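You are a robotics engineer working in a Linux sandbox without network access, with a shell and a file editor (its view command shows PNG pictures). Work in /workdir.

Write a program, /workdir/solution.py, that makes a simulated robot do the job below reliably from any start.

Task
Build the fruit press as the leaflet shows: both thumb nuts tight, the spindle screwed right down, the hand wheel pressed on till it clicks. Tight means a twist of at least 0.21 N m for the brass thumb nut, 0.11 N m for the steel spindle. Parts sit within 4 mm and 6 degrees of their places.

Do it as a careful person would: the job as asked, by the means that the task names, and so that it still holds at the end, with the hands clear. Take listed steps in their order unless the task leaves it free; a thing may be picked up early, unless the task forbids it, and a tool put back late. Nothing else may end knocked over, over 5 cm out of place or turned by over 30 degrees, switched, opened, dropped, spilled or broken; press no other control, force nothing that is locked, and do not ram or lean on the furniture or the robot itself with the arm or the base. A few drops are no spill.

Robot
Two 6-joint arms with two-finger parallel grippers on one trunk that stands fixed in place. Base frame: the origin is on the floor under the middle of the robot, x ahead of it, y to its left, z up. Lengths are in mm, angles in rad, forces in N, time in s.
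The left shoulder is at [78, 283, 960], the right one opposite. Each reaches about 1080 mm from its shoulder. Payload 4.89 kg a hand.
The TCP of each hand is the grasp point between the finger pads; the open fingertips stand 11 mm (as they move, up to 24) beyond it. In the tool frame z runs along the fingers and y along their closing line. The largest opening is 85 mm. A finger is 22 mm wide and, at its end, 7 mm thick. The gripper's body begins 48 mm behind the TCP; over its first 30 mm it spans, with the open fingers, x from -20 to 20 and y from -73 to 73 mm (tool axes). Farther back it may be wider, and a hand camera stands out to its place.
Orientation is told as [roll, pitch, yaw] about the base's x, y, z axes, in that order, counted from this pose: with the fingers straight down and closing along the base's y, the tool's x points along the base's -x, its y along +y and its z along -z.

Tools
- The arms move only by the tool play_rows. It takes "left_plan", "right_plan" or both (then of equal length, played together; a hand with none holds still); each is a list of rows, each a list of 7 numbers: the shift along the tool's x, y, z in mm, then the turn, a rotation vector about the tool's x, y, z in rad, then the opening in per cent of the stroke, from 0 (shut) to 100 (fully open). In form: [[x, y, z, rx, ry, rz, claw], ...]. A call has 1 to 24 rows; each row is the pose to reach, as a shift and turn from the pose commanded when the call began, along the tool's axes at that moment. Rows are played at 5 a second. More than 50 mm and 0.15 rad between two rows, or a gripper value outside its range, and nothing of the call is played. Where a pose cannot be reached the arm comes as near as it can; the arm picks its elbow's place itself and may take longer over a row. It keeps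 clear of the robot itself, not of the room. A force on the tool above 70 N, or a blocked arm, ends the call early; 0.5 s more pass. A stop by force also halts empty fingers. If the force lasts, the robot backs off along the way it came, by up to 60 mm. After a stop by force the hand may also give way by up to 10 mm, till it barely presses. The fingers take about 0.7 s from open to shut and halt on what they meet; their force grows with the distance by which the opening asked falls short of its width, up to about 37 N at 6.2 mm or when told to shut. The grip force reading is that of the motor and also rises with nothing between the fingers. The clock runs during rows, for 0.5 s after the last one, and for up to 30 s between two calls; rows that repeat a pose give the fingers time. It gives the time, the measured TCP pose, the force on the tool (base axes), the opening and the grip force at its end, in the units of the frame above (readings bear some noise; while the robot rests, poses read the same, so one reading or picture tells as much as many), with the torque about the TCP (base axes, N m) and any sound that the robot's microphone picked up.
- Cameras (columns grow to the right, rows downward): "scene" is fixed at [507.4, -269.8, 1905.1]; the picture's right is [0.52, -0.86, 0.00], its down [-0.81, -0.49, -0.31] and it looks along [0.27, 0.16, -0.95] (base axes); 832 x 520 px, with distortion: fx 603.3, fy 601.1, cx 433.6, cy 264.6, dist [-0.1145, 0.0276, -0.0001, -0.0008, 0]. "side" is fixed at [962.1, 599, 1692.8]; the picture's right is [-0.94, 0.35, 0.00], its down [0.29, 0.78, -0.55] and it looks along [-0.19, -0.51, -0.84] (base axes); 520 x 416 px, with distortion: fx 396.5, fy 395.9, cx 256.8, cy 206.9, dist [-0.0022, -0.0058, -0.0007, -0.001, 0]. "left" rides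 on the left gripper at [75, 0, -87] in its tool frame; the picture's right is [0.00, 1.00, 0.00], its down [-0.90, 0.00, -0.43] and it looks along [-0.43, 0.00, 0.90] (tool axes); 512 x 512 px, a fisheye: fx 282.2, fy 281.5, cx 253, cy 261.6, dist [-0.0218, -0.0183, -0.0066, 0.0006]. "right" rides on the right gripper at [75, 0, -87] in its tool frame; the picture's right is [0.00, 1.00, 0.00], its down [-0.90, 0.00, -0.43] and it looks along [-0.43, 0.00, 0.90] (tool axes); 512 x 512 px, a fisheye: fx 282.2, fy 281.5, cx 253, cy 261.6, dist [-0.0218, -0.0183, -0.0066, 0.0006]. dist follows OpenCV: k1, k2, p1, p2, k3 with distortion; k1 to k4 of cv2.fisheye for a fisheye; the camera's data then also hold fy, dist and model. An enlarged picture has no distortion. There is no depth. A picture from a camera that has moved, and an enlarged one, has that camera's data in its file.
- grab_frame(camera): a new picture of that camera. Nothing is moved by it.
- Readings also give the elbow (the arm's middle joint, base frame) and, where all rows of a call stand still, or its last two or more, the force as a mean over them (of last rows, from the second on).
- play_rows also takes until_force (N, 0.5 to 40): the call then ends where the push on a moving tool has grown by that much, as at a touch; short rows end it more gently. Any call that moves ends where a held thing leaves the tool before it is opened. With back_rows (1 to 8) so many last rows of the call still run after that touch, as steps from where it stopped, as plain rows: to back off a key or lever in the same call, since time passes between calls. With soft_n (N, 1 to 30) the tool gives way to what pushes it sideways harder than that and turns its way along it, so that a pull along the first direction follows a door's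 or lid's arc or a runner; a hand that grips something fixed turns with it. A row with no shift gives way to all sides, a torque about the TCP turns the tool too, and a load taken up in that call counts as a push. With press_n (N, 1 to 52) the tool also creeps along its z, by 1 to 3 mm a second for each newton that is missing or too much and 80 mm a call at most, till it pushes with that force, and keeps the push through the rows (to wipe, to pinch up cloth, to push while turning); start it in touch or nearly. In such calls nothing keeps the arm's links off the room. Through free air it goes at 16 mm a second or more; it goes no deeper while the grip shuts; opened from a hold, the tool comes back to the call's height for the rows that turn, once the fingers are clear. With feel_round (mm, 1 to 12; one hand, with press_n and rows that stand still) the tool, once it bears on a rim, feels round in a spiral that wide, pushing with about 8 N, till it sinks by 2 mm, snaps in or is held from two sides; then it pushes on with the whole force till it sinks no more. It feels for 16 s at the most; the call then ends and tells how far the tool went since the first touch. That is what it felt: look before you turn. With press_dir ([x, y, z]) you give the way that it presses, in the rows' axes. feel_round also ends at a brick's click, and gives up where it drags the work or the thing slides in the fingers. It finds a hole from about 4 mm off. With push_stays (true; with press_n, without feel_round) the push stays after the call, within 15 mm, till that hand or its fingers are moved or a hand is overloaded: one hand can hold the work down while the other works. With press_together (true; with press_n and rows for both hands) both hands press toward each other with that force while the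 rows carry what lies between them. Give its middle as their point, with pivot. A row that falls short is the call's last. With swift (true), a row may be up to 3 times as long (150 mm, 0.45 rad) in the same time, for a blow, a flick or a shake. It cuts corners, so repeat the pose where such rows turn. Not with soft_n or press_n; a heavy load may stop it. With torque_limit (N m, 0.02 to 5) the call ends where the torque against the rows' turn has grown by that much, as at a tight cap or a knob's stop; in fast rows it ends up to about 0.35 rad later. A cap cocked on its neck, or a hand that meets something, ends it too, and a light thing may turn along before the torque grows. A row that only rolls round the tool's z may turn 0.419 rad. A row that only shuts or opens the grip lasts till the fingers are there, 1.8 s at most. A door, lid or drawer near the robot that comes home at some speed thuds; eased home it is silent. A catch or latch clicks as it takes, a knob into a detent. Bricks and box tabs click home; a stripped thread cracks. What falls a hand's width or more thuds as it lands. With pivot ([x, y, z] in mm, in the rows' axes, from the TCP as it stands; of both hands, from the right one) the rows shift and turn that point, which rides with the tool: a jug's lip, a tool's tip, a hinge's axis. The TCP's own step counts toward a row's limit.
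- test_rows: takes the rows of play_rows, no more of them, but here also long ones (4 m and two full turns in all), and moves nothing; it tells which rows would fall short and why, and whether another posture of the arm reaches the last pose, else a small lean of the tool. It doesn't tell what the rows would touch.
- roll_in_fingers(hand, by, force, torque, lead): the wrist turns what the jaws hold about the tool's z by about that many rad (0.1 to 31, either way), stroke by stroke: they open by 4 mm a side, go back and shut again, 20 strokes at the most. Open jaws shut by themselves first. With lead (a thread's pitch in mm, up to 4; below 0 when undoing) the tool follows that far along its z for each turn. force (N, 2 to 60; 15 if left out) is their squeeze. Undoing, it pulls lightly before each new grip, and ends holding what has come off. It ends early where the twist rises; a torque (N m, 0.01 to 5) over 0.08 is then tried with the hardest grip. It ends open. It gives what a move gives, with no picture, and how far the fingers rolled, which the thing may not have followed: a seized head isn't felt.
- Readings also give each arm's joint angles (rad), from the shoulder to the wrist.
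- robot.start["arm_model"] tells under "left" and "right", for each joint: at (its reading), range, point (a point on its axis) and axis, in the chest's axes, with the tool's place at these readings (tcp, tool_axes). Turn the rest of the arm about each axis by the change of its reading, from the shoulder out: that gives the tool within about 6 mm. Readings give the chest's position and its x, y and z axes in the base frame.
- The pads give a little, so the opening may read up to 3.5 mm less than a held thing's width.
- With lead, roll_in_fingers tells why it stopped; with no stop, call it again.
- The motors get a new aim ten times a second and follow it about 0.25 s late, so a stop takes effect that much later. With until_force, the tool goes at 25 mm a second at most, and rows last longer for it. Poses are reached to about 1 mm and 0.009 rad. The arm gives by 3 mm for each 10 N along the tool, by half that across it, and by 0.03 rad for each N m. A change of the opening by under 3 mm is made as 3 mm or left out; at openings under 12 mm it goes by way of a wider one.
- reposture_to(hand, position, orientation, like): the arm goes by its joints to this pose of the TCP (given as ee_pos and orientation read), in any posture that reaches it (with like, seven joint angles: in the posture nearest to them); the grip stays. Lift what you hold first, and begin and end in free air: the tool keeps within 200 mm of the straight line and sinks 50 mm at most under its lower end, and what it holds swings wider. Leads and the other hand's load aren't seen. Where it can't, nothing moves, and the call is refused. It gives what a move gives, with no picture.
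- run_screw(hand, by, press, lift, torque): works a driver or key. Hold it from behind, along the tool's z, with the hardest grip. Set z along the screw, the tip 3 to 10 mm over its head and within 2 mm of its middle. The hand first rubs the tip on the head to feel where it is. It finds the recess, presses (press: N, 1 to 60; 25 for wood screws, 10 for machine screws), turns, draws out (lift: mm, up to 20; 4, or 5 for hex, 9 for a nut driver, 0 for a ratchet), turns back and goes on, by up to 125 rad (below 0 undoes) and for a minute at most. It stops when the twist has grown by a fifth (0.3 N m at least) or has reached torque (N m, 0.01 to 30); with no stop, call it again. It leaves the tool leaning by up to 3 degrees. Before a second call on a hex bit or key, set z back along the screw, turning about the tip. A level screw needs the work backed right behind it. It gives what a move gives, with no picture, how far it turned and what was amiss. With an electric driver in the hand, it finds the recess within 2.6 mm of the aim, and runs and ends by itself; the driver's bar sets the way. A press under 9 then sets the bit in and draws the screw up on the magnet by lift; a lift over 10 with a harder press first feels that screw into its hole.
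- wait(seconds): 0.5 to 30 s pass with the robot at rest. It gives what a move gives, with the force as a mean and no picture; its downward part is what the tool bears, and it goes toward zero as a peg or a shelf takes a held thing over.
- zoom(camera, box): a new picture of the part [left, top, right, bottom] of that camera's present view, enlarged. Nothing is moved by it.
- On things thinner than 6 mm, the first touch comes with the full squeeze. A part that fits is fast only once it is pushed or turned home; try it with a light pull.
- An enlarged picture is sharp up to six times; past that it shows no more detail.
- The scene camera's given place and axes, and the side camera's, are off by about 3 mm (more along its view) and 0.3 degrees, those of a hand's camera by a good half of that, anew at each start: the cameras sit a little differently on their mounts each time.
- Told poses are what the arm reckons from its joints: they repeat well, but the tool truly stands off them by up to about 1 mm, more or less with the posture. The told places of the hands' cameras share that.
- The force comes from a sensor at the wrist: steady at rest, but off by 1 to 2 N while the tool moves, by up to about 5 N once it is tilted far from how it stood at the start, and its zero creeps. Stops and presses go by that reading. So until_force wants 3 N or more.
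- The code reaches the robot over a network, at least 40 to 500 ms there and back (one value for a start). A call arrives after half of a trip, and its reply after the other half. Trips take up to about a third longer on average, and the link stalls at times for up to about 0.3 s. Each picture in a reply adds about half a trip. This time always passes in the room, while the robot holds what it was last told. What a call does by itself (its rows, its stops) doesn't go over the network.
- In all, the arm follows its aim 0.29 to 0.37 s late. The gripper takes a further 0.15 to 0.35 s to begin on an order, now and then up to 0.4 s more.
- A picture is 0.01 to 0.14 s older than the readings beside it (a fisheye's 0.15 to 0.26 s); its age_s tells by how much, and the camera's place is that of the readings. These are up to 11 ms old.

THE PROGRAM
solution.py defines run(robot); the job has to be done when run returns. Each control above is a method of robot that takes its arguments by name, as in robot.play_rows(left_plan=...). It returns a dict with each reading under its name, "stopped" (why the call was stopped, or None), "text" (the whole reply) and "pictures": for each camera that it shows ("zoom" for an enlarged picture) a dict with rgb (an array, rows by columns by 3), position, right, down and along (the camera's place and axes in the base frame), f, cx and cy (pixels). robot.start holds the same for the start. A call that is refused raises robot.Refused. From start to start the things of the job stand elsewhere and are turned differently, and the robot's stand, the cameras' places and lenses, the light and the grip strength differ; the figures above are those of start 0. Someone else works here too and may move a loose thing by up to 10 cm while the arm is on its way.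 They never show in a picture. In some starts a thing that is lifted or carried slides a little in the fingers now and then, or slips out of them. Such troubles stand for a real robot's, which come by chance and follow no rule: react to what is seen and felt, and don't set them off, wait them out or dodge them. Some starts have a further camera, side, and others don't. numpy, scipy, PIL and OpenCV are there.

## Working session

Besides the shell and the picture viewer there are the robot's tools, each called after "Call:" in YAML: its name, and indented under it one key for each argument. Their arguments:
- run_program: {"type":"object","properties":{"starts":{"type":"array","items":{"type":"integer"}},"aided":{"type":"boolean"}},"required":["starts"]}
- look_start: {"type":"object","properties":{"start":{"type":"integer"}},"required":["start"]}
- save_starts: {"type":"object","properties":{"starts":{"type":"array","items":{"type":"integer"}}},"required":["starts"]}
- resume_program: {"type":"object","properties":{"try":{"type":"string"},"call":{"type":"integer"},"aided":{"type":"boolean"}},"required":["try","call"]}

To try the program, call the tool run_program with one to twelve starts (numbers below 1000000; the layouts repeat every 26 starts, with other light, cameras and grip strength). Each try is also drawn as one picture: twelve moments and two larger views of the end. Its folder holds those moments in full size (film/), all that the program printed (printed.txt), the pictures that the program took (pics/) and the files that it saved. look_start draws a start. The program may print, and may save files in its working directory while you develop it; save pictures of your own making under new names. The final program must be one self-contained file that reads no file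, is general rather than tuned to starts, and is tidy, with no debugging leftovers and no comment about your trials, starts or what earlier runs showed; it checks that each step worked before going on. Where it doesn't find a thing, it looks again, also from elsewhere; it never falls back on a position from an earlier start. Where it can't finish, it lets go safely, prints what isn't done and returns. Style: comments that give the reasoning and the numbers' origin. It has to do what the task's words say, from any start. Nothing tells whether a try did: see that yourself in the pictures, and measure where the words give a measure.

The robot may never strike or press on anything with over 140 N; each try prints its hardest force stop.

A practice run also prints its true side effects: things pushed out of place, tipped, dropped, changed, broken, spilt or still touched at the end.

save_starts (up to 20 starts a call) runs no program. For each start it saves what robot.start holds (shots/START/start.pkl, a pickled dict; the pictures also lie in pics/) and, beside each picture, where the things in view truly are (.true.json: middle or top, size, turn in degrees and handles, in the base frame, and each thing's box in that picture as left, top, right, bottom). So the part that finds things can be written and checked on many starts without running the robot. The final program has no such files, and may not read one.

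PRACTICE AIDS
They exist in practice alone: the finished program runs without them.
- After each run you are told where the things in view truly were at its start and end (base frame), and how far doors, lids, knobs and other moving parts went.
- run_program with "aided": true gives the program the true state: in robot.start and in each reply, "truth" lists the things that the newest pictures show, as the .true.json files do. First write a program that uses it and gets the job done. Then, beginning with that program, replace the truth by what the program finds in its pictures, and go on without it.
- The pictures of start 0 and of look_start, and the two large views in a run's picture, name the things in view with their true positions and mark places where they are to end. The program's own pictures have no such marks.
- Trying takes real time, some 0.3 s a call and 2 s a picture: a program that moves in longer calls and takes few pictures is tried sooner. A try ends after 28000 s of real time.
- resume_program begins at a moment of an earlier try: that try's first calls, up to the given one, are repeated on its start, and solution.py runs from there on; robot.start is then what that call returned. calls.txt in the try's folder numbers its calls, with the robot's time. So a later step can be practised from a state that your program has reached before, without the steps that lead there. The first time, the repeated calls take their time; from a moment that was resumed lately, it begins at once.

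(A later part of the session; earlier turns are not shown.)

```bash
cd /workdir && cat src/60_plan.py src/70_hands.py
```

```text
# ---------------------------------------------------------------- choosing grips and ways

# Where each part may be pinched: the point between the pads, the way the camera looks, the width
# there, and the lowest that a fingertip may go. That is 2.5 mm over what the part stands on or,
# for the ring, over the pan's octagon; for the wheel over its spokes.
PINCHES = {
    "ring": [((0, SLOT_R, 12), 0, 18, 7.6)],
    "stave": [((x, 0, STAVE_H - 13), 0, 8, STAVE_H - 27) for x in (0, -7, 7)]
    + [((0, 0, STAVE_H - 13), np.pi / 2, 30, STAVE_H - 27)],
    "hoop": [((0, 51.3, 9), 0, 19, 2.5)],
    "plate": [((0, 0, PLATE_H - 14), 0, 18, PLATE_H - 30)],
    "bar": [((0, 0, 12), 0, 28, 2.5)],
    "nut": [((0, 0, 9.5), 0, 29, 3.0)],
    "spindle": [((0, 0, 45), 0, 26, COLLAR_LOW + 1.5)],
    "wheel": [((0, 0, 17), 0, 25, 10.0)],
}
LEANS = np.radians([0, 15, -15, 30, -30, 45, -45, 60, -60, 72, -72])
SLACK = 10.0        # the fingers come and go this much wider than the part
LOOK_FROM = 60.0    # from this far back the camera sees a part over the fingertips
CLEAR_TOP = TABLE_Z + PLATE_H + 12      # above every loose part, wherever someone may have put it
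NO_WAY = 1e3


class Grip:
    """How a hand holds a part: the tool's pose in the part's frame."""

    def __init__(self, point, facing, width, depth, lean, slant):
        # A slanting pad dips a corner: it is 11 mm from its middle to its side.
        bite = np.clip((depth - 11 * np.sin(slant)) / np.cos(slant), 1.0, 14.0)
        self.pose = pose(point) @ tool_axes(facing, lean) @ pose((bite - fingertip(width)) * Z)
        self.width, self.lean = width, lean
        self.cost = (lean / 0.5) ** 2 + 0.3 * (lean > 0) + 0.1 * abs(point[0])


@functools.cache
def grips(kind, lying):
    """The grips in which the hand touches the part with nothing but its pads, the plainest first."""
    found = []
    for (point, facing, width, lowest), lean in itertools.product(PINCHES[kind], LEANS):
        depth, slant = point[2] - lowest, abs(lean)
        if lying:
            depth, slant = carry(RESTS[kind][0], point)[2] - 1.8, np.pi / 2 - slant
        for flip in (0, np.pi) if point[0] or point[1] else (0,):
            grip = Grip(point, facing + flip, width, depth, lean, min(slant, 1.4))
            hand = gripper_shape(width + SLACK).skin
            if min(SHAPES[kind].distance(carry(back(grip.pose, by), hand), 3.0) for by in (0, 15, 30)) > 2:
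                found.append(grip)
    return sorted(found, key=lambda grip: grip.cost)


def alike(shape, T):
    """The poses that look like T; for a round part, one every 15 degrees."""
    step = shape.period or np.pi / 12
    return [T @ upright(0, 0, 0, step * k) for k in range(round(2 * np.pi / step))]


def back(T, by):
    return T @ pose(-by * Z)


def reach_cost(arm, tool, rise):
    """How awkward it is for the arm to take this pose, to rise from it and to draw back from it."""
    if abs(tool[2, 1]) > 0.15 or tool[2, 2] > -0.25:    # the fingers close level and point down
        return NO_WAY
    spare = min(arm.spare(T) for T in (tool, shifted(tool, rise * Z), back(tool, LOOK_FROM)))
    return 4 * np.exp(-spare / 15) + 0.25 * abs(arm.roll(tool)) if spare > 5 else NO_WAY


def room_cost(bench, arm, thing, tool, width, rise):
    """How tight it is round the open hand on its way in and out, and round the shut one as it rises."""
    checks = [(back(tool, by), width + SLACK) for by in (0, 15, 35, LOOK_FROM)]
    checks += [(shifted(tool, up * Z), width) for up in np.linspace(0, rise, int(rise / 15) + 2)[1:]]
    tips, rest = np.inf, np.inf
    for T, gap in checks:
        tips, rest = np.minimum((tips, rest), bench.clearance(arm, T, gap, (thing,), limit=12.0))
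        if tips < 1.0 or rest < 2.5:
            return NO_WAY
    return 3 * np.exp(-tips / 1.5) + 14 * np.exp(-rest / 3.5) - 0.45    # nothing at the limit


def best_station(bench, arm, thing, T, grip, rise, limit):
    """Of the poses that look like T the easiest with this grip, after its cost; None from limit on."""
    best = limit, None
    costs = [(reach_cost(arm, variant @ grip.pose, rise), variant) for variant in alike(thing.shape, T)]
    for cost, variant in sorted(costs, key=lambda pair: pair[0]):
        if cost + 0.3 < best[0]:        # a smaller gain is not worth the reckoning
            cost += room_cost(bench, arm, thing, variant @ grip.pose, grip.width, rise)
            best = min(best, (cost, variant), key=lambda pair: pair[0])
    return best


def depth_in(holder):
    """How deep things stand in a holder; in the pan it is the rim's height over the floor."""
    return {"rack": RACK_H - 8, "block": BLOCK_H - 6, "pan": 13}.get(holder and holder.kind, 0)


def lift_of(thing):
    """How far a thing goes straight up to be free."""
    return depth_in(thing.holder) + 12


class Transfer:
    """One hand's way of bringing a thing from start to goal."""

    def __init__(self, cost, arm, thing, grip, start, goal):
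        self.cost, self.arm, self.thing, self.grip, self.start, self.goal = cost, arm, thing, grip, start, goal


def plan_transfer(bench, arms, things, goal, rise, square=False, limit=40.0):
    """The easiest Transfer of one of the things to a goal that it comes down on from rise above, or None.

    With square the tool's z must be the part's axis, as it has to be for screwing.
    """
    best, ends = None, {}
    for rank, thing in enumerate(things):
        for grip, arm in itertools.product(grips(thing.kind, tilt_of(thing.T) > 1), arms):
            left = limit - grip.cost - 0.5 * rank       # the first things are preferred
            if left <= 0 or square and grip.lean:
                continue
            if (grip, arm) not in ends:
                ends[grip, arm] = best_station(bench, arm, thing, goal, grip, rise, left)
            leave, end = ends[grip, arm]
            if end is not None:
                take, start = best_station(bench, arm, thing, thing.T, grip, lift_of(thing), left - leave)
                if start is not None:
                    limit += take + leave - left
                    best = Transfer(limit, arm, thing, grip, start, end)
    return best


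def plan_route(bench, arm, goal):
    """Waypoints to a goal: up, across at the lowest height that is clear, and down; None if there is no way."""
    start, gap = arm.aim, max(arm.gap, arm.opening)
    but, load = ((arm.held,), carry(arm.hold, arm.held.shape.skin)) if arm.held else ((), np.zeros((0, 3)))
    outline = np.vstack([gripper_shape(gap).skin, load])

    def room(T):
        return min(bench.clearance(arm, T, gap, but, load, 12.0))

    def free(A, B, need):
        poses = arm.between(A, B, 10.0, 0.07)
        return all(arm.spare(T) > 3 for T in poses) and all(room(T) >= need for T in poses[::-1])

    needs = [min(3.0, room(T) - 0.5) for T in (start, goal)]
    if apart(start, goal) < 40 and free(start, goal, min(needs)):
        return [goal]
    floor = max(T[2, 3] + CLEAR_TOP - carry(T, outline)[:, 2].min() for T in (start, goal))
    across = np.cross(unit((goal - start)[:3, 3] * [1, 1, 0]), Z)
    for z in np.arange(floor, 1160, 25):
        ends = [arm.within_reach(shifted(T, max(0, z - T[2, 3]) * Z)) for T in (start, goal)]
        if not (free(start, ends[0], needs[0]) and free(ends[1], goal, needs[1])):
            continue
        if free(*ends, 11.0):
            return ends + [goal]
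        middle = arm.between(*ends, 5.0, 0.05)
        for side in (80, -80, 160, -160):
            via = arm.within_reach(shifted(middle[len(middle) // 2], side * across))
            if free(ends[0], via, 11.0) and free(via, ends[1], 11.0):
                return [ends[0], via, ends[1], goal]
    return None


# ---------------------------------------------------------------- taking and placing

SURE = 0.38         # the share of its edges that a thing shows at the least from close by
# Where a part that lands on a rim is tried next: the mouths take it from about 1.3 mm off.
PECKS = [radius * heading(angle) for radius, count in ((1.4, 6), (2.8, 8), (4.4, 4))
         for angle in np.arange(count) * 2 * np.pi / count]


class Hands:
    """Both arms at work on the bench, one at a time."""

    def __init__(self, robot):
        self.robot = robot
        self.arms = [Arm(robot, side) for side in ("left", "right")]
        self.bench = Bench()

    def travel(self, arm, goal):
        for other in self.arms:
            if other is not arm and apart(other.aim, other.parking) > 5 and goal is not arm.parking:
                self.travel(other, other.parking)
        route = plan_route(self.bench, arm, goal)
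        if route is None:
            raise Trouble(f"the {arm.side} arm has no clear way")
        arm.free_move(*route)

    # -- looking

    def picture(self, arm, thing, margin, centre=Z, within=np.inf):
        """The hand's picture of a thing, or of its edges within a distance of a centre, and what may hide it."""
        others = self.bench.shapes(thing, near=thing.middle)
        eye = carry(arm.aim, arm.mount[:3, 3])
        points = in_sight(thing.shape, thing.T, eye, others + [(gripper_shape(arm.gap), arm.aim)])[0]
        points = points[length(points - centre) < within]
        return arm.look(points if len(points) > 11 else box_round(thing.shape, thing.T), margin), others

    def sight(self, arm, thing, spans, centre=None, within=np.inf):
        """A thing's pose as the hand's camera sees it now; spans are along and about the base's axes."""
        centre = thing.middle if centre is None else centre
        view, others = self.picture(arm, thing, 3 + max(spans), centre, within)
        T, quality = fit(view, thing.shape, thing.T, spans, pose(centre), others)
        keep(thing.kind, view, thing.shape, T, others, quality, thing.T)
        if quality < (SEEN if thing.kind == "spindle" else SURE):
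            thing.astray = True
            raise Trouble(f"the {thing.kind} does not show where it should be")
        return T

    def sight_load(self, arm):
        """Measures how the load sits in the fingers. A slide is believed only if it fits clearly better."""
        thing = arm.held
        thing.T = arm.aim @ arm.hold
        view, others = self.picture(arm, thing, 9)
        snug = [1.5, 1, 1, 0.015, 0.015, 0.02]
        T, quality = fit(view, thing.shape, arm.aim @ arm.hold, snug, arm.aim, others)
        slid = fit(view, thing.shape, T, [5, 0, 7, 0, 0.1, 0], arm.aim, others)[0]
        slid, better = fit(view, thing.shape, slid, snug, arm.aim, others)
        if better > quality + 0.04:
            T, quality = slid, better
        keep(thing.kind, view, thing.shape, T, others, quality, arm.aim @ arm.hold)
        if quality > SEEN:
            thing.T, arm.hold = T, inverse(arm.aim) @ T

    # -- taking

    def take(self, plan):
        arm, thing, grip = plan.arm, plan.thing, plan.grip
        thing.T, arm.width = plan.start, grip.width
        arm.opening = grip.width + SLACK
        self.travel(arm, back(thing.T @ grip.pose, LOOK_FROM))
        round_ = not thing.shape.period and tilt_of(thing.T) < 1
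        self.bench.correct(thing, self.sight(arm, thing, [14, 14, 0, 0, 0, 0 if round_ else 0.15]))
        tool = thing.T @ grip.pose
        thing.astray = True             # until it is safely in the hand
        arm.free_move(back(tool, 35), mm=15)
        arm.free_move(tool, mm=6, until_force=6)
        arm.set_gap(0, 2)
        note("gripped", arm.gap, arm.force)
        if not arm.grips:
            raise Trouble(f"the fingers shut to {arm.gap:.0f} mm on the {thing.kind}")
        arm.held, arm.hold = thing, inverse(grip.pose)
        rise, thing.holder, thing.astray = lift_of(thing), None, False
        arm.free_move(shifted(tool, rise * Z), mm=6)

    # -- placing

    def bring(self, arm, goal, joint):
        """Holds the load over its goal; gives the goal as measured on the joint's gauge from there.

        The same camera sees the load and the gauge, so its own error and the arm's drop out.
        """
        gauge = joint.gauge
        self.travel(arm, shifted(goal, joint.rise * Z) @ inverse(arm.hold) @ pose(joint.aside * Y))
        self.sight_load(arm)
        if gauge is None:
            return goal
        turn = 0.06 if gauge.shape.period and joint.within > 60 else 0
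        T = self.sight(arm, gauge, [8, 8, 0, 0, 0, turn], goal[:3, 3], joint.within)
        change, whole = T @ inverse(gauge.T), gauge.holder or gauge
        self.bench.put(whole, change @ whole.T)
        return change @ goal

    def lower(self, arm, goal, height):
        """Lowers the load from a height over its goal till it bears; gives by how much it stopped short."""
        tool = goal @ inverse(arm.hold)
        arm.free_move(shifted(tool, height * Z), mm=10)
        stopped = arm.move(shifted(tool, -1.5 * Z), mm=2.5, until_force=8)
        short = arm.measured[2, 3] - tool[2, 3]
        note("lowered", stopped, short, arm.force, arm.torque, arm.gap)
        if not arm.grips:
            raise Trouble(f"the {arm.held.kind} slipped out of the fingers")
        return short

    def insert(self, arm, goal, joint):
        """Sets the load into its goal. If it lands on a rim, measures again and then tries round about."""
        for offsets in ([0 * Z], [0 * Z] + PECKS):
            goal = self.bring(arm, goal, joint)
            height = joint.rise - 8
            for offset in offsets:
                short = self.lower(arm, shifted(goal, goal[:3, :3] @ offset), height)
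                if short < 2.5:
                    return goal
                height = short + 3
                arm.free_move(shifted(arm.aim, 3 * Z), mm=3)
            arm.free_move(shifted(goal, joint.rise * Z) @ inverse(arm.hold), mm=8)
        raise Trouble(f"the {arm.held.kind} stops {short:.0f} mm short of its place")

    def let_go(self, arm):
        """Opens the fingers and draws them back, feeling for anything in their way."""
        if arm.held:
            arm.held.T, arm.held.astray, arm.held = arm.measured @ arm.hold, True, None
        arm.set_gap(arm.width + SLACK, 2)
        arm.free_move(arm.within_reach(back(arm.aim, LOOK_FROM), 5), mm=12)

    def confirm(self, arm, thing, goal, holder):
        """Checks in a picture that a thing sits at its goal, well within the task's 4 mm and 6 degrees."""
        thing.T = goal
        T = self.sight(arm, thing, [4, 4, 4, 0.06, 0.06, 0.06 * bool(thing.shape.period)])
        off, turned = length(carry(T @ inverse(goal), thing.middle) - thing.middle), length(turn_of(T @ inverse(goal)))
        if off > 3.2 or turned > 0.08:
            thing.T = T
            raise Trouble(f"the {thing.kind} sits {off:.1f} mm and {np.degrees(turned):.0f} degrees off its place")
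        thing.holder, thing.astray = holder, False

    # -- fastening

    def screw(self, plan, joint, seat):
        """Turns the load, which stands on its thread, until it is down on its seat and takes the torque."""
        arm, thing = plan.arm, plan.thing
        thing.T, arm.held = upright(*(arm.measured @ arm.hold)[:3, 3], yaw_of(plan.goal)), None
        for _ in range(8):
            # 19 rad is what a call gets through in its minute.
            reply = self.robot.roll_in_fingers(hand=arm.side, by=19, torque=joint.torque, lead=joint.lead)
            arm.heard(reply)
            arm.opening, before = arm.gap, thing.T[2, 3]
            thing.T[2, 3] = max(seat, before - joint.lead * reply["fingers rolled"] / (2 * np.pi))
            # The tool follows the lead only in part, so it is set on the part afresh each time.
            arm.free_move(shifted(thing.T @ plan.grip.pose, 4 * Z))
            thing.T = self.sight(arm, thing, [1.5, 1.5, 4, 0, 0, 0])
            note("screwed", reply["stopped"], reply["fingers rolled"], thing.T[2, 3] - seat, before - thing.T[2, 3])
            if "torque asked" in (reply["stopped"] or "") and thing.T[2, 3] < seat + 1.8:
                return
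            arm.free_move(thing.T @ plan.grip.pose, mm=4)
        raise Trouble(f"the {thing.kind} did not come tight")

    def press(self, arm):
        """Pushes the load on till it clicks; push fits need up to 30 N."""
        for force in (36, 48):
            arm.play([arm.aim] * 14, press_n=force)
            note("pressed", arm.measured @ arm.hold, arm.force, arm.reply.get("heard"))
            if any(sound in str(arm.reply.get("heard")) for sound in ("snap", "click")):
                return
        raise Trouble(f"the {arm.held.kind} did not click home")
```

```bash
cd /workdir && cat src/80_job.py dev/dbg.py dev/build.py dev/lg.sh dev/vm.py
```

```text
# ---------------------------------------------------------------- the job

@dataclasses.dataclass
class Joint:
    """How a part goes into its place."""
    kind: str
    place: np.ndarray       # its pose in the pan's frame; for a threaded part where the thread takes
    rise: float             # it is measured from this far above, where it is still 12 mm or more clear
    gauge: object = None    # the thing that it is measured against
    within: float = 130.0   # and how much of that, round the place
    aside: float = 0.0      # the look is taken from this far to the side, where the part hides the gauge
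    lead: float = 0.0       # a thread's pitch,
    run: float = 0.0        # how far it goes down
    torque: float = 0.0     # and its twist: a third over the task's, well short of the pads' slipping at 0.45 N m

    @property
    def square(self):
        return bool(self.lead) or self.kind == "wheel"


def leaflet_steps(bench):
    """The leaflet's steps 2 to 10. The staves go in round the far side first, then round the spout's."""
    pan, ring, hoop, bar = (bench.one(kind) for kind in ("pan", "ring", "hoop", "bar"))
    slot = pose((SLOT_R, 0, FLOOR + SLOT_FLOOR), Z * np.pi / 2)
    bar_top, spindle_seat = SHOULDER + BAR_H, SHOULDER + BUSH_H - COLLAR_LOW
    return [
        Joint("ring", pose(FLOOR * Z), 25, pan),
        *(Joint("stave", upright(0, 0, 0, k * np.pi / 4) @ slot, 28, ring) for k in range(8)),
        Joint("hoop", pose((FLOOR + SLOT_FLOOR + STAVE_H + HOOP_ROOF - HOOP_H) * Z), 30, ring),
        Joint("plate", pose(BOSS * Z), 110, hoop),
        Joint("bar", pose(SHOULDER * Z), 50, pan, aside=26),
        *(Joint("nut", pose((x, 0, bar_top + 8)), 40, pan, 45, lead=1.5, run=8, torque=0.28) for x in (POST_X, -POST_X)),
        Joint("spindle", pose((spindle_seat + 10) * Z), 50, bar, 55, lead=3.0, run=10, torque=0.16),
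        Joint("wheel", pose((spindle_seat + COLLAR_TOP + 2) * Z), 36, bar),
    ]


def reach_spare(arm, point):
    """The arm's spare length with the fingers straight down over a point."""
    return arm.spare(pose(point) @ tool_axes(np.arctan2(*(point - arm.base)[1::-1])))


def pan_room(thing, pan, shift):
    """The level room between a thing and the pan, its spout included, all along a shift."""
    points = carry(thing.T, thing.shape.skin)[:, :2]
    rooms = []
    for centre, radius in ((carry(pan.T, 0 * Z), 104), (carry(pan.T, -115 * Y), 18)):
        arms = points - centre[:2]
        share = np.clip(arms @ shift[:2] / max(shift @ shift, 1e-9), 0, 1)
        rooms.append(length(arms - share[:, None] * shift[:2]).min() - radius)
    return min(rooms)


class Job(Hands):
    def __init__(self, robot):
        super().__init__(robot)
        self.steps = []             # what is still to do
        self.scene_error = 0 * Z    # of the scene camera's places, as the hands' cameras tell

    def build(self):
        for arm in self.arms:
            arm.free_move(arm.parking)
            if not arm.calibrate():
                print(f"The {arm.side} camera could not be checked on its fingers; its told place is used.")
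        self.bench.survey(self.overviews())
        self.steps = leaflet_steps(self.bench)
        self.persist(self.ready_pan)
        while self.steps:
            self.persist(self.fit, self.steps[0])
            self.steps.pop(0)

    def persist(self, action, *arguments):
        """Does an action; after trouble it takes stock and starts that action again."""
        for tries_left in range(5, -1, -1):
            try:
                return action(*arguments)
            except Trouble as trouble:
                note("TROUBLE", trouble)
                if not tries_left:
                    raise
                print(f"Starting a step again: {trouble}.")
                self.stand_clear()
                self.bench.resurvey(self.overviews())

    def overviews(self):
        """Views of the table, each taken only when the earlier ones did not show everything."""
        view = enlarged(self.robot, "scene")
        view.camera = shifted(view.camera, self.scene_error)
        yield view
        if "side" in self.robot.start["pictures"]:
            yield enlarged(self.robot, "side")

    def stand_clear(self):
        """Puts down what a hand still holds, and parks both."""
        for arm in self.arms:
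            if arm.held and arm.grips:
                self.put_aside(arm)
            elif arm.held or arm.opening == 0 or min(self.bench.clearance(arm, arm.aim, arm.gap)) < 8:
                self.let_go(arm)
        for arm in self.arms:
            self.travel(arm, arm.parking)

    # -- step 1: the pan, within both arms' reach

    def sight_pan(self):
        """Measures the pan from over its posts."""
        pan = self.bench.one("pan")
        arm = max(self.arms, key=lambda arm: reach_spare(arm, pan.middle))
        facing = np.arctan2(*(pan.middle - arm.base)[1::-1])
        lean = np.clip((40 - reach_spare(arm, pan.middle + 150 * Z)) / 400, 0, 0.6)
        self.travel(arm, arm.within_reach(back(pose(pan.middle) @ tool_axes(facing, lean), 170)))
        T = self.sight(arm, pan, [18, 18, 0, 0, 0, 0.12])
        if pan.rough:
            self.scene_error = self.scene_error + (T - pan.T)[:3, 3]
        self.bench.correct(pan, T, np.inf)

    def strain(self, T):
        """How hard it is to reach all places on a pan at T. A hand that screws cannot lean to reach farther."""
        total = 0.0
        for joint in self.steps:
            top = carry(T @ joint.place, (SHAPES[joint.kind].bounds[1][2] + 15) * Z)
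            costs = []
            for arm in self.arms:
                fetch = max(reach_spare(arm, thing.middle) for thing in self.bench.loose(joint.kind))
                spare = reach_spare(arm, top + (50 if joint.square else 30) * Z)
                if joint.square:
                    costs.append(min(4 * np.exp(-spare / 12), 30 - spare / 10) + 4 * (fetch < 15))
                else:
                    costs.append((max(0, 20 - spare) / 70) ** 2 + min(3, (max(0, 20 - fetch) / 70) ** 2))
            total += min(costs)
        return total

    def plan_pull(self):
        """The best pull of the pan: its shift, the parts in its way, and the arm and pose that hook it; or None."""
        bench, pan = self.bench, self.bench.one("pan")
        others = [thing for thing in bench.things if thing is not pan]
        limit, options = self.strain(pan.T) - 2, []
        for angle, distance in itertools.product(np.radians(np.arange(90, 271, 10)), range(30, 400, 15)):
            shift = distance * heading(angle)
            if limit > 0 and bench.on_table(pan.T[:3, 3] + shift, 108):
                options.append((self.strain(shifted(pan.T, shift)) + distance / 100, shift))
        best = None
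        for cost, shift in sorted(options, key=lambda option: option[0]):
            if cost >= limit:
                break
            rooms = np.array([pan_room(thing, pan, shift) for thing in others])
            blocking = [thing for thing, room in zip(others, rooms) if room < 12]
            cost += 3 * len(blocking) + 4 * np.exp(-rooms[rooms >= 12] / 10).sum()
            # Racks, block and leaflet have to stay where they are.
            if cost < limit and all(thing.kind in PINCHES and not thing.holder for thing in blocking):
                hook = self.plan_hook(shift, blocking)
                if hook:
                    limit, best = cost, (shift, blocking, *hook)
        return best

    def plan_hook(self, shift, but):
        """An arm and a pose, in the pan's frame, with the open fingers inside the rim that leads."""
        pan = self.bench.one("pan")
        ahead = np.arctan2(-shift[1], -shift[0])
        for lean, flip, arm in itertools.product(np.radians([0, 10, 20, 30]), (0, 1), self.arms):
            # The tips stand 62 mm from the middle, 14 short of the rim, their lowest corner on the floor.
            tips = carry(pan.T, (FLOOR + 11 * np.sin(lean)) * Z) + 62 * unit(shift)
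            hook = back(pose(tips) @ tool_axes(ahead + flip * np.pi, lean * (-1) ** flip), fingertip(FULL_GAP))
            down = [shifted(hook, up * Z) for up in (3.5, 20, 40, 60)]
            along = [shifted(hook, share * shift + up * Z) for share in np.linspace(0, 1, 8) for up in (0, 60)]
            if (all(arm.spare(T) > 10 for T in down + along)
                    and all(min(self.bench.clearance(arm, T, FULL_GAP, but)) > 3 for T in down)
                    and all(min(self.bench.clearance(arm, T, FULL_GAP, [pan, *but])) > 8 for T in along)):
                return arm, inverse(pan.T) @ hook
        return None

    def ready_pan(self):
        """Pulls the pan nearer if need be. At 35 N it is too heavy for one hand's pinch, but it slides at 20 N."""
        pan = self.bench.one("pan")
        self.sight_pan()
        for _ in range(3):
            pull = self.plan_pull()
            note("PULL", self.strain(pan.T), pull and (pull[0], [thing.kind for thing in pull[1]], pull[2].side, np.degrees(np.pi - tilt_of(pull[3]))))
            if pull is None:
                return
            shift, blocking, arm, hook = pull
            for thing in blocking:
                self.move_aside(thing, shift)
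            arm.opening = FULL_GAP
            self.travel(arm, shifted(pan.T @ hook, 60 * Z))
            self.bench.correct(pan, self.sight(arm, pan, [8, 8, 0, 0, 0, 0.06]))
            hook = pan.T @ hook
            arm.free_move(shifted(hook, 20 * Z), mm=12)
            arm.move(shifted(hook, 0.5 * Z), mm=3, until_force=5)
            start = arm.measured
            if start[2, 3] > hook[2, 3] + 4:
                raise Trouble("the fingers did not get down into the pan")
            stopped = arm.move(shifted(start, shift + 14 * unit(shift)), mm=6, until_force=38)
            note("pulled", stopped, arm.measured[:3, 3] - start[:3, 3], arm.force)
            arm.free_move(shifted(arm.aim, -14 * unit(shift)), mm=4)
            pan.T = shifted(pan.T, (arm.aim - start)[:3, 3] * [1, 1, 0])
            arm.free_move(shifted(arm.aim, 60 * Z), mm=10)
            self.sight_pan()

    # -- stopovers

    def shelves(self, thing, arms, shift=0 * Z):
        """Places to put a thing down, best first, each with what it would stand in.

        Places on the table are within the arms' reach, and clear of the pan and of its shift.
        """
        bench = self.bench
        if thing.kind in ("stave", "spindle"):
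            holes = [(rack.T @ slot, rack) for rack in bench.all("rack") for slot in RACK_SLOTS] \
                if thing.kind == "stave" else [(block.T @ BLOCK_HOLE, block) for block in bench.all("block")]
            return [(T, holder) for T, holder in holes
                    if all(apart(T, other.T) > 10 for other in bench.all(thing.kind) if other.holder)]
        clutter = KDTree(np.vstack([carry(T, shape.skin)[:, :2] for shape, T in bench.shapes(thing)]))
        places = []
        for x, y in itertools.product(np.arange(-330, 100, 20), np.arange(-580, 581, 20)):
            for yaw in (0, np.pi / 2) if thing.kind == "bar" else (0,):
                trial = Thing(thing.kind, bench.table @ upright(x, y, 0, yaw))
                outline = carry(trial.T, thing.shape.skin[::7])
                if bench.on_table(outline, 15):
                    room = clutter.query(outline[:, :2], distance_upper_bound=60)[0].min()
                    if room > 15 and pan_room(trial, bench.one("pan"), shift) > 30:
                        spare = min(reach_spare(arm, trial.middle + 60 * Z) for arm in arms)
                        places.append((min(room, 45) + min(spare, 40) - apart(trial.T, thing.T) / 20, trial.T))
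        return [(T, None) for _, T in sorted(places, key=lambda place: -place[0])[:40:4]]

    def set_down(self, arm, goal, holder):
        thing = arm.held
        goal = self.insert(arm, goal, Joint(thing.kind, goal, depth_in(holder) + 16, holder))
        self.let_go(arm)
        self.confirm(arm, thing, goal, holder)

    def move_aside(self, thing, shift=0 * Z, arms=None):
        """Moves a part out of the pan's way, or to where it can be taken the way it has to be."""
        arms = arms or [max(self.arms, key=lambda arm: reach_spare(arm, thing.middle))]
        for goal, holder in self.shelves(thing, arms, shift):
            plan = plan_transfer(self.bench, self.arms, [thing], goal, depth_in(holder) + 16)
            if plan:
                note("PLAN aside", thing.kind, plan.arm.side, plan.grip.lean, plan.grip.width, plan.cost, plan.goal)
                self.take(plan)
                return self.set_down(plan.arm, plan.goal, holder)
        thing.astray = True
        raise Trouble(f"no hand can get at the {thing.kind}")

    def put_aside(self, arm):
        """Puts down a load that did not go in, to take it afresh."""
        thing = arm.held
        grip = types.SimpleNamespace(pose=inverse(arm.hold), width=arm.width)
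        for goal, holder in self.shelves(thing, [arm]):
            goal = best_station(self.bench, arm, thing, goal, grip, depth_in(holder) + 16, 40.0)[1]
            if goal is not None:
                return self.set_down(arm, goal, holder)
        raise Trouble(f"there is no place to put the {thing.kind} down")

    # -- steps 2 to 10

    def fit(self, joint):
        bench, pan = self.bench, self.bench.one("pan")
        for _ in range(3):
            # Far staves go first: the last ones need a leaning hand, which wants room on the near side.
            things = sorted(bench.loose(joint.kind), key=lambda thing: -thing.T[0, 3])
            plan = plan_transfer(bench, self.arms, things, pan.T @ joint.place, joint.rise, joint.square)
            if plan:
                break
            self.move_aside(things[0], arms=self.arms)
        else:
            raise Trouble(f"no hand can bring the {joint.kind} to its place")
        note("PLAN", joint.kind, plan.arm.side, plan.grip.lean, plan.grip.width, plan.cost)
        arm, thing, on_pan = plan.arm, plan.thing, inverse(pan.T) @ plan.goal
        self.take(plan)
        goal = self.insert(arm, pan.T @ on_pan, joint)
        if joint.lead:
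            goal = shifted(goal, -joint.run * Z)
            self.screw(plan, joint, goal[2, 3])
        elif joint.kind == "wheel":
            goal = shifted(goal, -2 * Z)
            self.press(arm)
        self.let_go(arm)
        self.confirm(arm, thing, goal, pan)
        save_bench(self)


def run(robot):
    robot = spy(robot)
    job = Job(robot)
    try:
        job.build()
    except (Trouble, robot.Refused) as trouble:
        left = ", ".join(joint.kind for joint in job.steps) or "all parts"
        print(f"Not finished: {trouble}. Still to fit: {left}.")
    try:
        job.stand_clear()
    except (Trouble, robot.Refused) as trouble:
        print(f"The hands could not be parked: {trouble}.")
import pickle as _pickle
_ROBOT=[None]; _N=[0]
def _fmt(x):
    if isinstance(x,np.ndarray) and x.shape==(4,4): return str(np.r_[x[:3,3],np.degrees(turn_of(x))].round(1).tolist())
    if isinstance(x,np.ndarray): return str(x.round(2).tolist())
    if isinstance(x,float): return '%.2f'%x
    return str(x)
def note(*a):
    with open('log.txt','a') as f: print('#%d'%_CALLS[0],*[_fmt(x) for x in a],file=f)
_CALLS=[0]
def keep(kind,view,shape,T,others,quality,was):
    _N[0]+=1
    if view.tool is None: note('scene',kind,quality,T); return
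    d=inverse(was)@T
    note('see',_N[0],kind,quality,T,'d',np.r_[T[:3,3]-was[:3,3],np.degrees(turn_of(T@inverse(was)))].round(1))
    im=np.uint8(np.clip(view.rgb[:,:,::-1],0,255)).copy()
    for u in view.project(view.visible(shape,T,others)[0]):
        cv2.circle(im,tuple(np.int32(u*16)),13,(255,0,255),-1,cv2.LINE_AA,4)
    cv2.putText(im,'%d %s %.2f'%(_N[0],kind,quality),(4,22),0,0.8,(0,0,0),4); cv2.putText(im,'%d %s %.2f'%(_N[0],kind,quality),(4,22),0,0.8,(255,255,255),2)
    cv2.imwrite('v%03d.jpg'%_N[0],im)
    _pickle.dump(dict(kind=kind,rgb=np.uint8(np.clip(view.rgb,0,255)),camera=view.camera,f=view.f,centre=view.centre,tool=view.tool,
        gap=[k for k,g in GRIPPERS.items() if view.blockers and g is view.blockers[0][0]],T=T,was=was,
        others=[([k for k in SHAPES if SHAPES[k] is s][0],t) for s,t in others]),open('v%03d.pkl'%_N[0],'wb'))
class _Spy:
    def __init__(self,robot): self._r=robot; self.start=robot.start; self.Refused=robot.Refused
    def __getattr__(self,name):
        f=getattr(self._r,name)
        def call(**k):
            _CALLS[0]+=1
            r=f(**k)
            if r.get('stopped') or name=='roll_in_fingers' or any(w in r['text'].lower() for w in ('sound','click','thud','crack','heard')):
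                with open('texts.txt','a') as g: print('#%d'%_CALLS[0],name,{a:b for a,b in k.items() if 'plan' not in a},' | '.join(l for l in r['text'].split('\n') if not l.startswith(('left','right','chest'))),file=g)
            return r
        return call
def spy(robot): return _Spy(robot)
def save_bench(job):
    b=job.bench
    _pickle.dump(dict(table=b.table,things=[(t.kind,t.T,b.things.index(t.holder) if t.holder else None,t.rough) for t in b.things],
        mounts=[a.mount for a in job.arms],left=len(job.steps)-1,err=job.scene_error,n=_N[0]),open('bench%d.pkl'%_CALLS[0],'wb'))
import glob,sys
src=''.join(open(f).read() for f in sorted(glob.glob('/workdir/src/*.py')))
for extra in sys.argv[1:]: src+='\n\n'+open('/workdir/dev/'+extra).read()
open('/workdir/solution.py','w').write(src.rstrip('\n')+'\n')
#!/bin/bash
# lg.sh run start [sed range]
f=/workdir/runs/$(printf %03d $1)_start$2/log.txt
grep -v ' find ' $f | sed -e 's/stopped in row \([0-9]*\) ([a-z]* hand): the force on the tool changed.*tool got/TOUCH/' -e 's/the twist at the wrist rose to the torque asked for/TIGHT/' -e 's/, /,/g' -e 's/-0\.0\b/0/g' -e 's/\.0\b//g' | sed -n "${3:-1,\$}p"
import sys,cv2,glob,numpy as np
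# vm.py run size cols n n n ...
d=sorted(glob.glob(f'/workdir/runs/{int(sys.argv[1]):03d}_*'))[0] if sys.argv[1].isdigit() else '/workdir/runs/'+sys.argv[1]
size=int(sys.argv[2]); cols=int(sys.argv[3]); ims=[]
for n in sys.argv[4:]:
    im=cv2.imread(f'{d}/v{int(n):03d}.jpg' if n.isdigit() else f'{d}/{n}'); k=size/max(im.shape[:2]); im=cv2.resize(im,None,fx=k,fy=k,interpolation=cv2.INTER_AREA)
    c=np.zeros((size,size,3),np.uint8); c[:im.shape[0],:im.shape[1]]=im[:size,:size]; ims.append(c)
while len(ims)%cols: ims.append(ims[0]*0)
cv2.imwrite('/workdir/dbg/m.png',np.vstack([np.hstack(ims[i:i+cols]) for i in range(0,len(ims),cols)]))
```

```bash
cd /workdir && ls runs/016_start3 | grep -v '^v[0-9]' | head -40; cat runs/016_start3/printed.txt; dev/lg.sh 16 3 | cut -c1-150 | tail -62
```

```text
bench110.pkl
bench125.pkl
bench140.pkl
bench156.pkl
bench174.pkl
bench191.pkl
bench209.pkl
bench238.pkl
bench268.pkl
bench30.pkl
bench314.pkl
bench330.pkl
bench47.pkl
bench63.pkl
bench78.pkl
bench94.pkl
calls.txt
film
film.png
log.txt
pics
printed.txt
solution.py
texts.txt
#191 see 45 plate 0.77 [794.7,-9.8,782.1,-0.2,0.2,15.3] d [-0.4,0,0.1,-0.2,0.2,0]
#191 PLAN bar left -0.26 28 1.40
#196 see 46 bar 0.81 [646.4,268.8,740,0,0,-75] d [-0.5,1.2,0,0,0,-0.2]
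#199 gripped 28.10 [-0.8,-0.5,1.8]
#203 see 47 bar 0.74 [768.7,-10.9,954.8,0.2,0.3,90.1] d [0.1,-0.3,0.3,-0.1,0,0]
#204 see 48 pan 0.78 [794.6,-11.1,740,0,0,-90.1] d [-0.5,-1.3,0,0,0,-0.4]
#206 lowered None 0.65 [0.5,0.4,1.8] [0.03,0.08,-0.04] 28.10
#209 see 49 bar 0.78 [795.4,-11.4,906,-0.1,0.3,90] d [0.8,-0.2,1,-0.2,0.1,0.1]
#209 PLAN nut right 0.00 29 0.30
#213 see 50 nut 0.81 [652.1,-347,740,0,0,0] d [-0.6,-0.5,0,0,0,0]
#216 gripped 28.80 [0,-0.1,0]
#219 see 51 nut 0.87 [794.9,-96.5,970.1,-0.7,0.3,14.8] d [0.5,0.1,-0.4,-0.5,-0.1,0]
#220 see 52 pan 0.61 [794.5,-10.6,740,0,0,-90.1] d [-0.1,0.5,0,0,0,0]
#222 lowered None -0.68 [-0.9,1.2,1.3] [0.11,0.06,0.03] 28.80
#226 see 53 nut 0.85 [794.9,-94.9,926,0,0,14.9] d [0.1,0.4,0.1,0,0,0]
#226 screwed None 18.33 3.04 4.29
#231 see 54 nut 0.86 [795,-95.2,922.4,0,0,14.9] d [0,-0.4,-0.6,0,0,0]
#231 screwed None 18.33 -0.61 3.65
#235 see 55 nut 0.85 [794.6,-95.2,922.1,0,0,14.9] d [-0.3,0,-0.9,0,0,0]
#235 screwed TIGHT 1.36 -0.87 0.26
#238 see 56 nut 0.73 [794.6,-95.5,922,-0.1,0.3,14.9] d [0.2,0.1,-1,-0.1,0.3,0]
#238 PLAN nut left 0.00 29 0.36
#243 see 57 nut 0.79 [621.9,-148,740,0,0,-30] d [0.7,-1.1,0,0,0,0]
#246 gripped 28.80 [-0.6,0.4,-0.1]
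#249 see 58 nut 0.91 [794.9,74.3,971.5,0.1,0,-15.1] d [0.2,0,0.1,0.2,-0.3,0]
#250 see 59 pan 0.52 [794.7,-10.7,740,0,0,-90.1] d [0.2,-0.1,0,0,0,0]
#252 lowered None -0.33 [-2.7,0.4,2.3] [0.05,-0.06,0.03] 28.80
#256 see 60 nut 0.88 [794.5,74.3,927.2,0,0,-15.1] d [-0.3,-0.1,0.9,0,0,0]
#256 screwed None 18.33 4.22 3.45
#261 see 61 nut 0.86 [794.7,74.5,923.8,0,0,-15.1] d [0.1,0.1,0.8,0,0,0]
#261 screwed None 18.33 0.76 3.45
#265 see 62 nut 0.87 [794.7,74.4,923.6,0,0,-15.1] d [0,-0.1,0.1,0,0,0]
#265 screwed TIGHT 1.36 0.55 0.21
#268 see 63 nut 0.82 [794.5,74.2,923.4,-0.5,0.2,-15.1] d [-0.4,-0.1,0.4,-0.4,0.2,0]
#268 PLAN aside spindle right 1.05 26 5.48 [723.7,-286.5,746,0,0,0.2]
#273 see 64 spindle 0.31 [694,-165.7,752.9,13.8,89.2,-13.8] d [-1.8,-3.6,0,0,0,3.7]
#276 gripped 25.60 [-0.3,-2.3,1.2]
#280 see 65 spindle 0.67 [724.7,-287.6,787.3,-1.1,3.2,0.4] d [1.1,-1,-1.1,-1,3.1,0.2]
#281 see 66 block 0.71 [724.1,-285.5,740,0,0,0] d [1.4,2.6,0,0,0,-0.1]
#283 lowered None -0.34 [1.5,2.2,0.7] [-0.16,-0.09,-0.22] 25.60
#286 see 67 spindle 0.73 [726.3,-284.1,744.9,-0.6,0.2,0] d [1.2,-0.2,-1.1,-0.6,0.2,0]
#286 PLAN spindle right 0.00 26 0.79
#288 see 68 spindle 0.59 [724.8,-283.4,746,0,0,0] d [-0.4,0.6,0,0,0,0]
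#291 gripped 25.60 [-0.1,0,0.4]
#295 see 69 spindle 0.63 [794.9,-10.3,949.1,0.2,1.6,14.5] d [-0.2,0.1,-0.9,-0.1,1.3,0]
#296 see 70 bar 0.64 [795,-11,905,0,0,89.9] d [0.2,-0.3,0,0,0,0]
#298 lowered None -1.30 [0.3,2.1,-0.8] [0,-0.02,-0.01] 25.60
#302 see 71 spindle 0.54 [796.6,-10.1,892,0,0,14.9] d [1.1,0.5,2,0,0,0]
#302 screwed None 18.33 2.04 6.66
#307 see 72 spindle 0.60 [795.4,-10.6,888.1,0,0,14.9] d [-1.3,-0.4,-1.9,0,0,0]
#307 screwed None 18.33 -1.94 3.98
#311 see 73 spindle 0.61 [795.4,-10.3,887.3,0,0,14.9] d [0,0.2,-2.7,0,0,0]
#311 screwed TIGHT 1.76 -2.67 0.72
#314 see 74 spindle 0.57 [793.7,-11.4,887.8,-0.4,1.7,15] d [-1.3,-0.3,-2.2,-0.7,1.6,0]
#314 PLAN wheel right 0.00 25 1.28
#316 see 75 wheel 0.74 [739.3,-416.4,740,0,0,-15] d [2.5,1.1,0,0,0,0]
#319 gripped 24.80 [-0.1,0.4,0.6]
#323 see 76 wheel 0.66 [793.9,-10.8,980.6,-0.6,2.8,15] d [-0.5,-0.1,0,-0.7,2.5,0]
#324 see 77 bar 0.77 [795.1,-10.7,905,0,0,89.9] d [0.2,0.4,0,0,0,-0.1]
#326 lowered None -1.00 [-0.2,0.1,0.2] [-0.03,0.01,0.02] 24.80
#327 pressed [796.1,-10.4,942.3,0.1,-1.1,15] [-4.2,-2.1,35.6] snap
#330 see 78 wheel 0.66 [795.1,-10.7,942.2,-0.2,1.4,14.8] d [0,0,-1.8,-0.4,1.3,0]
```

```bash
cd /workdir && cat runs/016_start4/printed.txt; dev/lg.sh 16 4 | cut -c1-170 | grep -n -i -E "TROUBLE|PULL|pulled|PLAN|screwed|see [0-9]+ pan" | head -70
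```

```text
Starting a step again: the left arm has no clear way.
Starting a step again: the spindle sits 3.8 mm and 2 degrees off its place.
Starting a step again: the right arm was stopped on its way: stopped in row 6 (right hand): the held thing left the tool; the commanded pose is now the measured one.
Starting a step again: no hand can get at the spindle.
Starting a step again: no hand can get at the spindle.
Starting a step again: no hand can get at the spindle.
Not finished: no hand can get at the spindle. Still to fit: spindle, wheel.
2:#18 see 1 pan 0.74 [846.1,-92.1,740,0,0,-93.2] d [-2.7,-0.2,0,0,0,0]
3:#18 PULL 22.19 (array([-7.50000000e+01, 9.18485099e-15, 0.00000000e+00]),[],'left',np.float64(0))
4:#23 see 2 pan 0.63 [849.1,-92.3,740,0,0,-93.4] d [3,-0.3,0,0,0,-0.2]
5:#26 pulled None [-82.6,0.9,4.5] [17.9,1.8,5.5]
6:#33 see 3 pan 0.68 [782.5,-91,740,0,0,-92.2] d [8.9,1.2,0,0,0,1.2]
7:#33 PULL 0.29 None
8:#33 PLAN ring right 0.00 18 1.15
12:#43 see 6 pan 0.66 [781,-90.5,740,0,0,-90.7] d [-1.5,0.5,0,0,0,1.5]
15:#48 PLAN stave left -0.26 30 2.54
25:#73 PLAN stave right 0.26 8 4.79
32:#91 PLAN stave left 0.26 8 2.53
39:#109 PLAN stave left 0.26 8 0.84
52:#139 PLAN stave left 0.79 8 3.80
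59:#154 PLAN stave left 0.00 8 0.98
66:#169 PLAN stave left 0.00 8 1.02
73:#184 PLAN stave left 0.00 8 2.56
76:#191 TROUBLE the left arm has no clear way
98:#227 PLAN stave left 0.26 8 2.73
111:#259 PLAN hoop right 0.00 19 0.84
118:#277 PLAN plate right 0.00 18 0.33
125:#294 PLAN bar right 0.26 28 1.54
129:#305 see 72 pan 0.62 [782.5,-91,740,0,0,-92.3] d [-0.4,0.1,0,0,0,-0.2]
132:#310 PLAN nut right 0.00 29 0.26
136:#320 see 76 pan 0.69 [782.5,-90.4,740,0,0,-92.3] d [0,0.6,0,0,0,0]
139:#326 screwed None 18.50 2.15 3.81
141:#331 screwed None 18.50 -1.23 3.38
143:#335 screwed TIGHT 0.93 -1.20 -0.04
145:#338 PLAN nut right 0.00 29 0.76
149:#348 see 83 pan 0.61 [782.5,-91,740,0,0,-92.3] d [0,-0.6,0,0,0,0]
152:#354 screwed None 18.50 2.23 3.98
154:#359 screwed None 18.50 -1.46 3.69
156:#363 screwed TIGHT 1.45 -1.53 0.07
158:#366 PLAN spindle right 0.00 26 0.06
165:#383 screwed None 18.33 1.98 6.28
167:#388 screwed None 18.33 -2.06 4.05
169:#392 screwed TIGHT 0.68 -2.78 0.72
171:#395 TROUBLE the spindle sits 3.8 mm and 2 degrees off its place
179:#407 PLAN spindle right 0.00 26 0.93
182:#415 TROUBLE the right arm was stopped on its way: stopped in row 6 (right hand): the held thing left the tool; the commanded pose is now the measured one
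190:#429 TROUBLE no hand can get at the spindle
198:#440 TROUBLE no hand can get at the spindle
206:#451 TROUBLE no hand can get at the spindle
214:#462 TROUBLE no hand can get at the spindle
```

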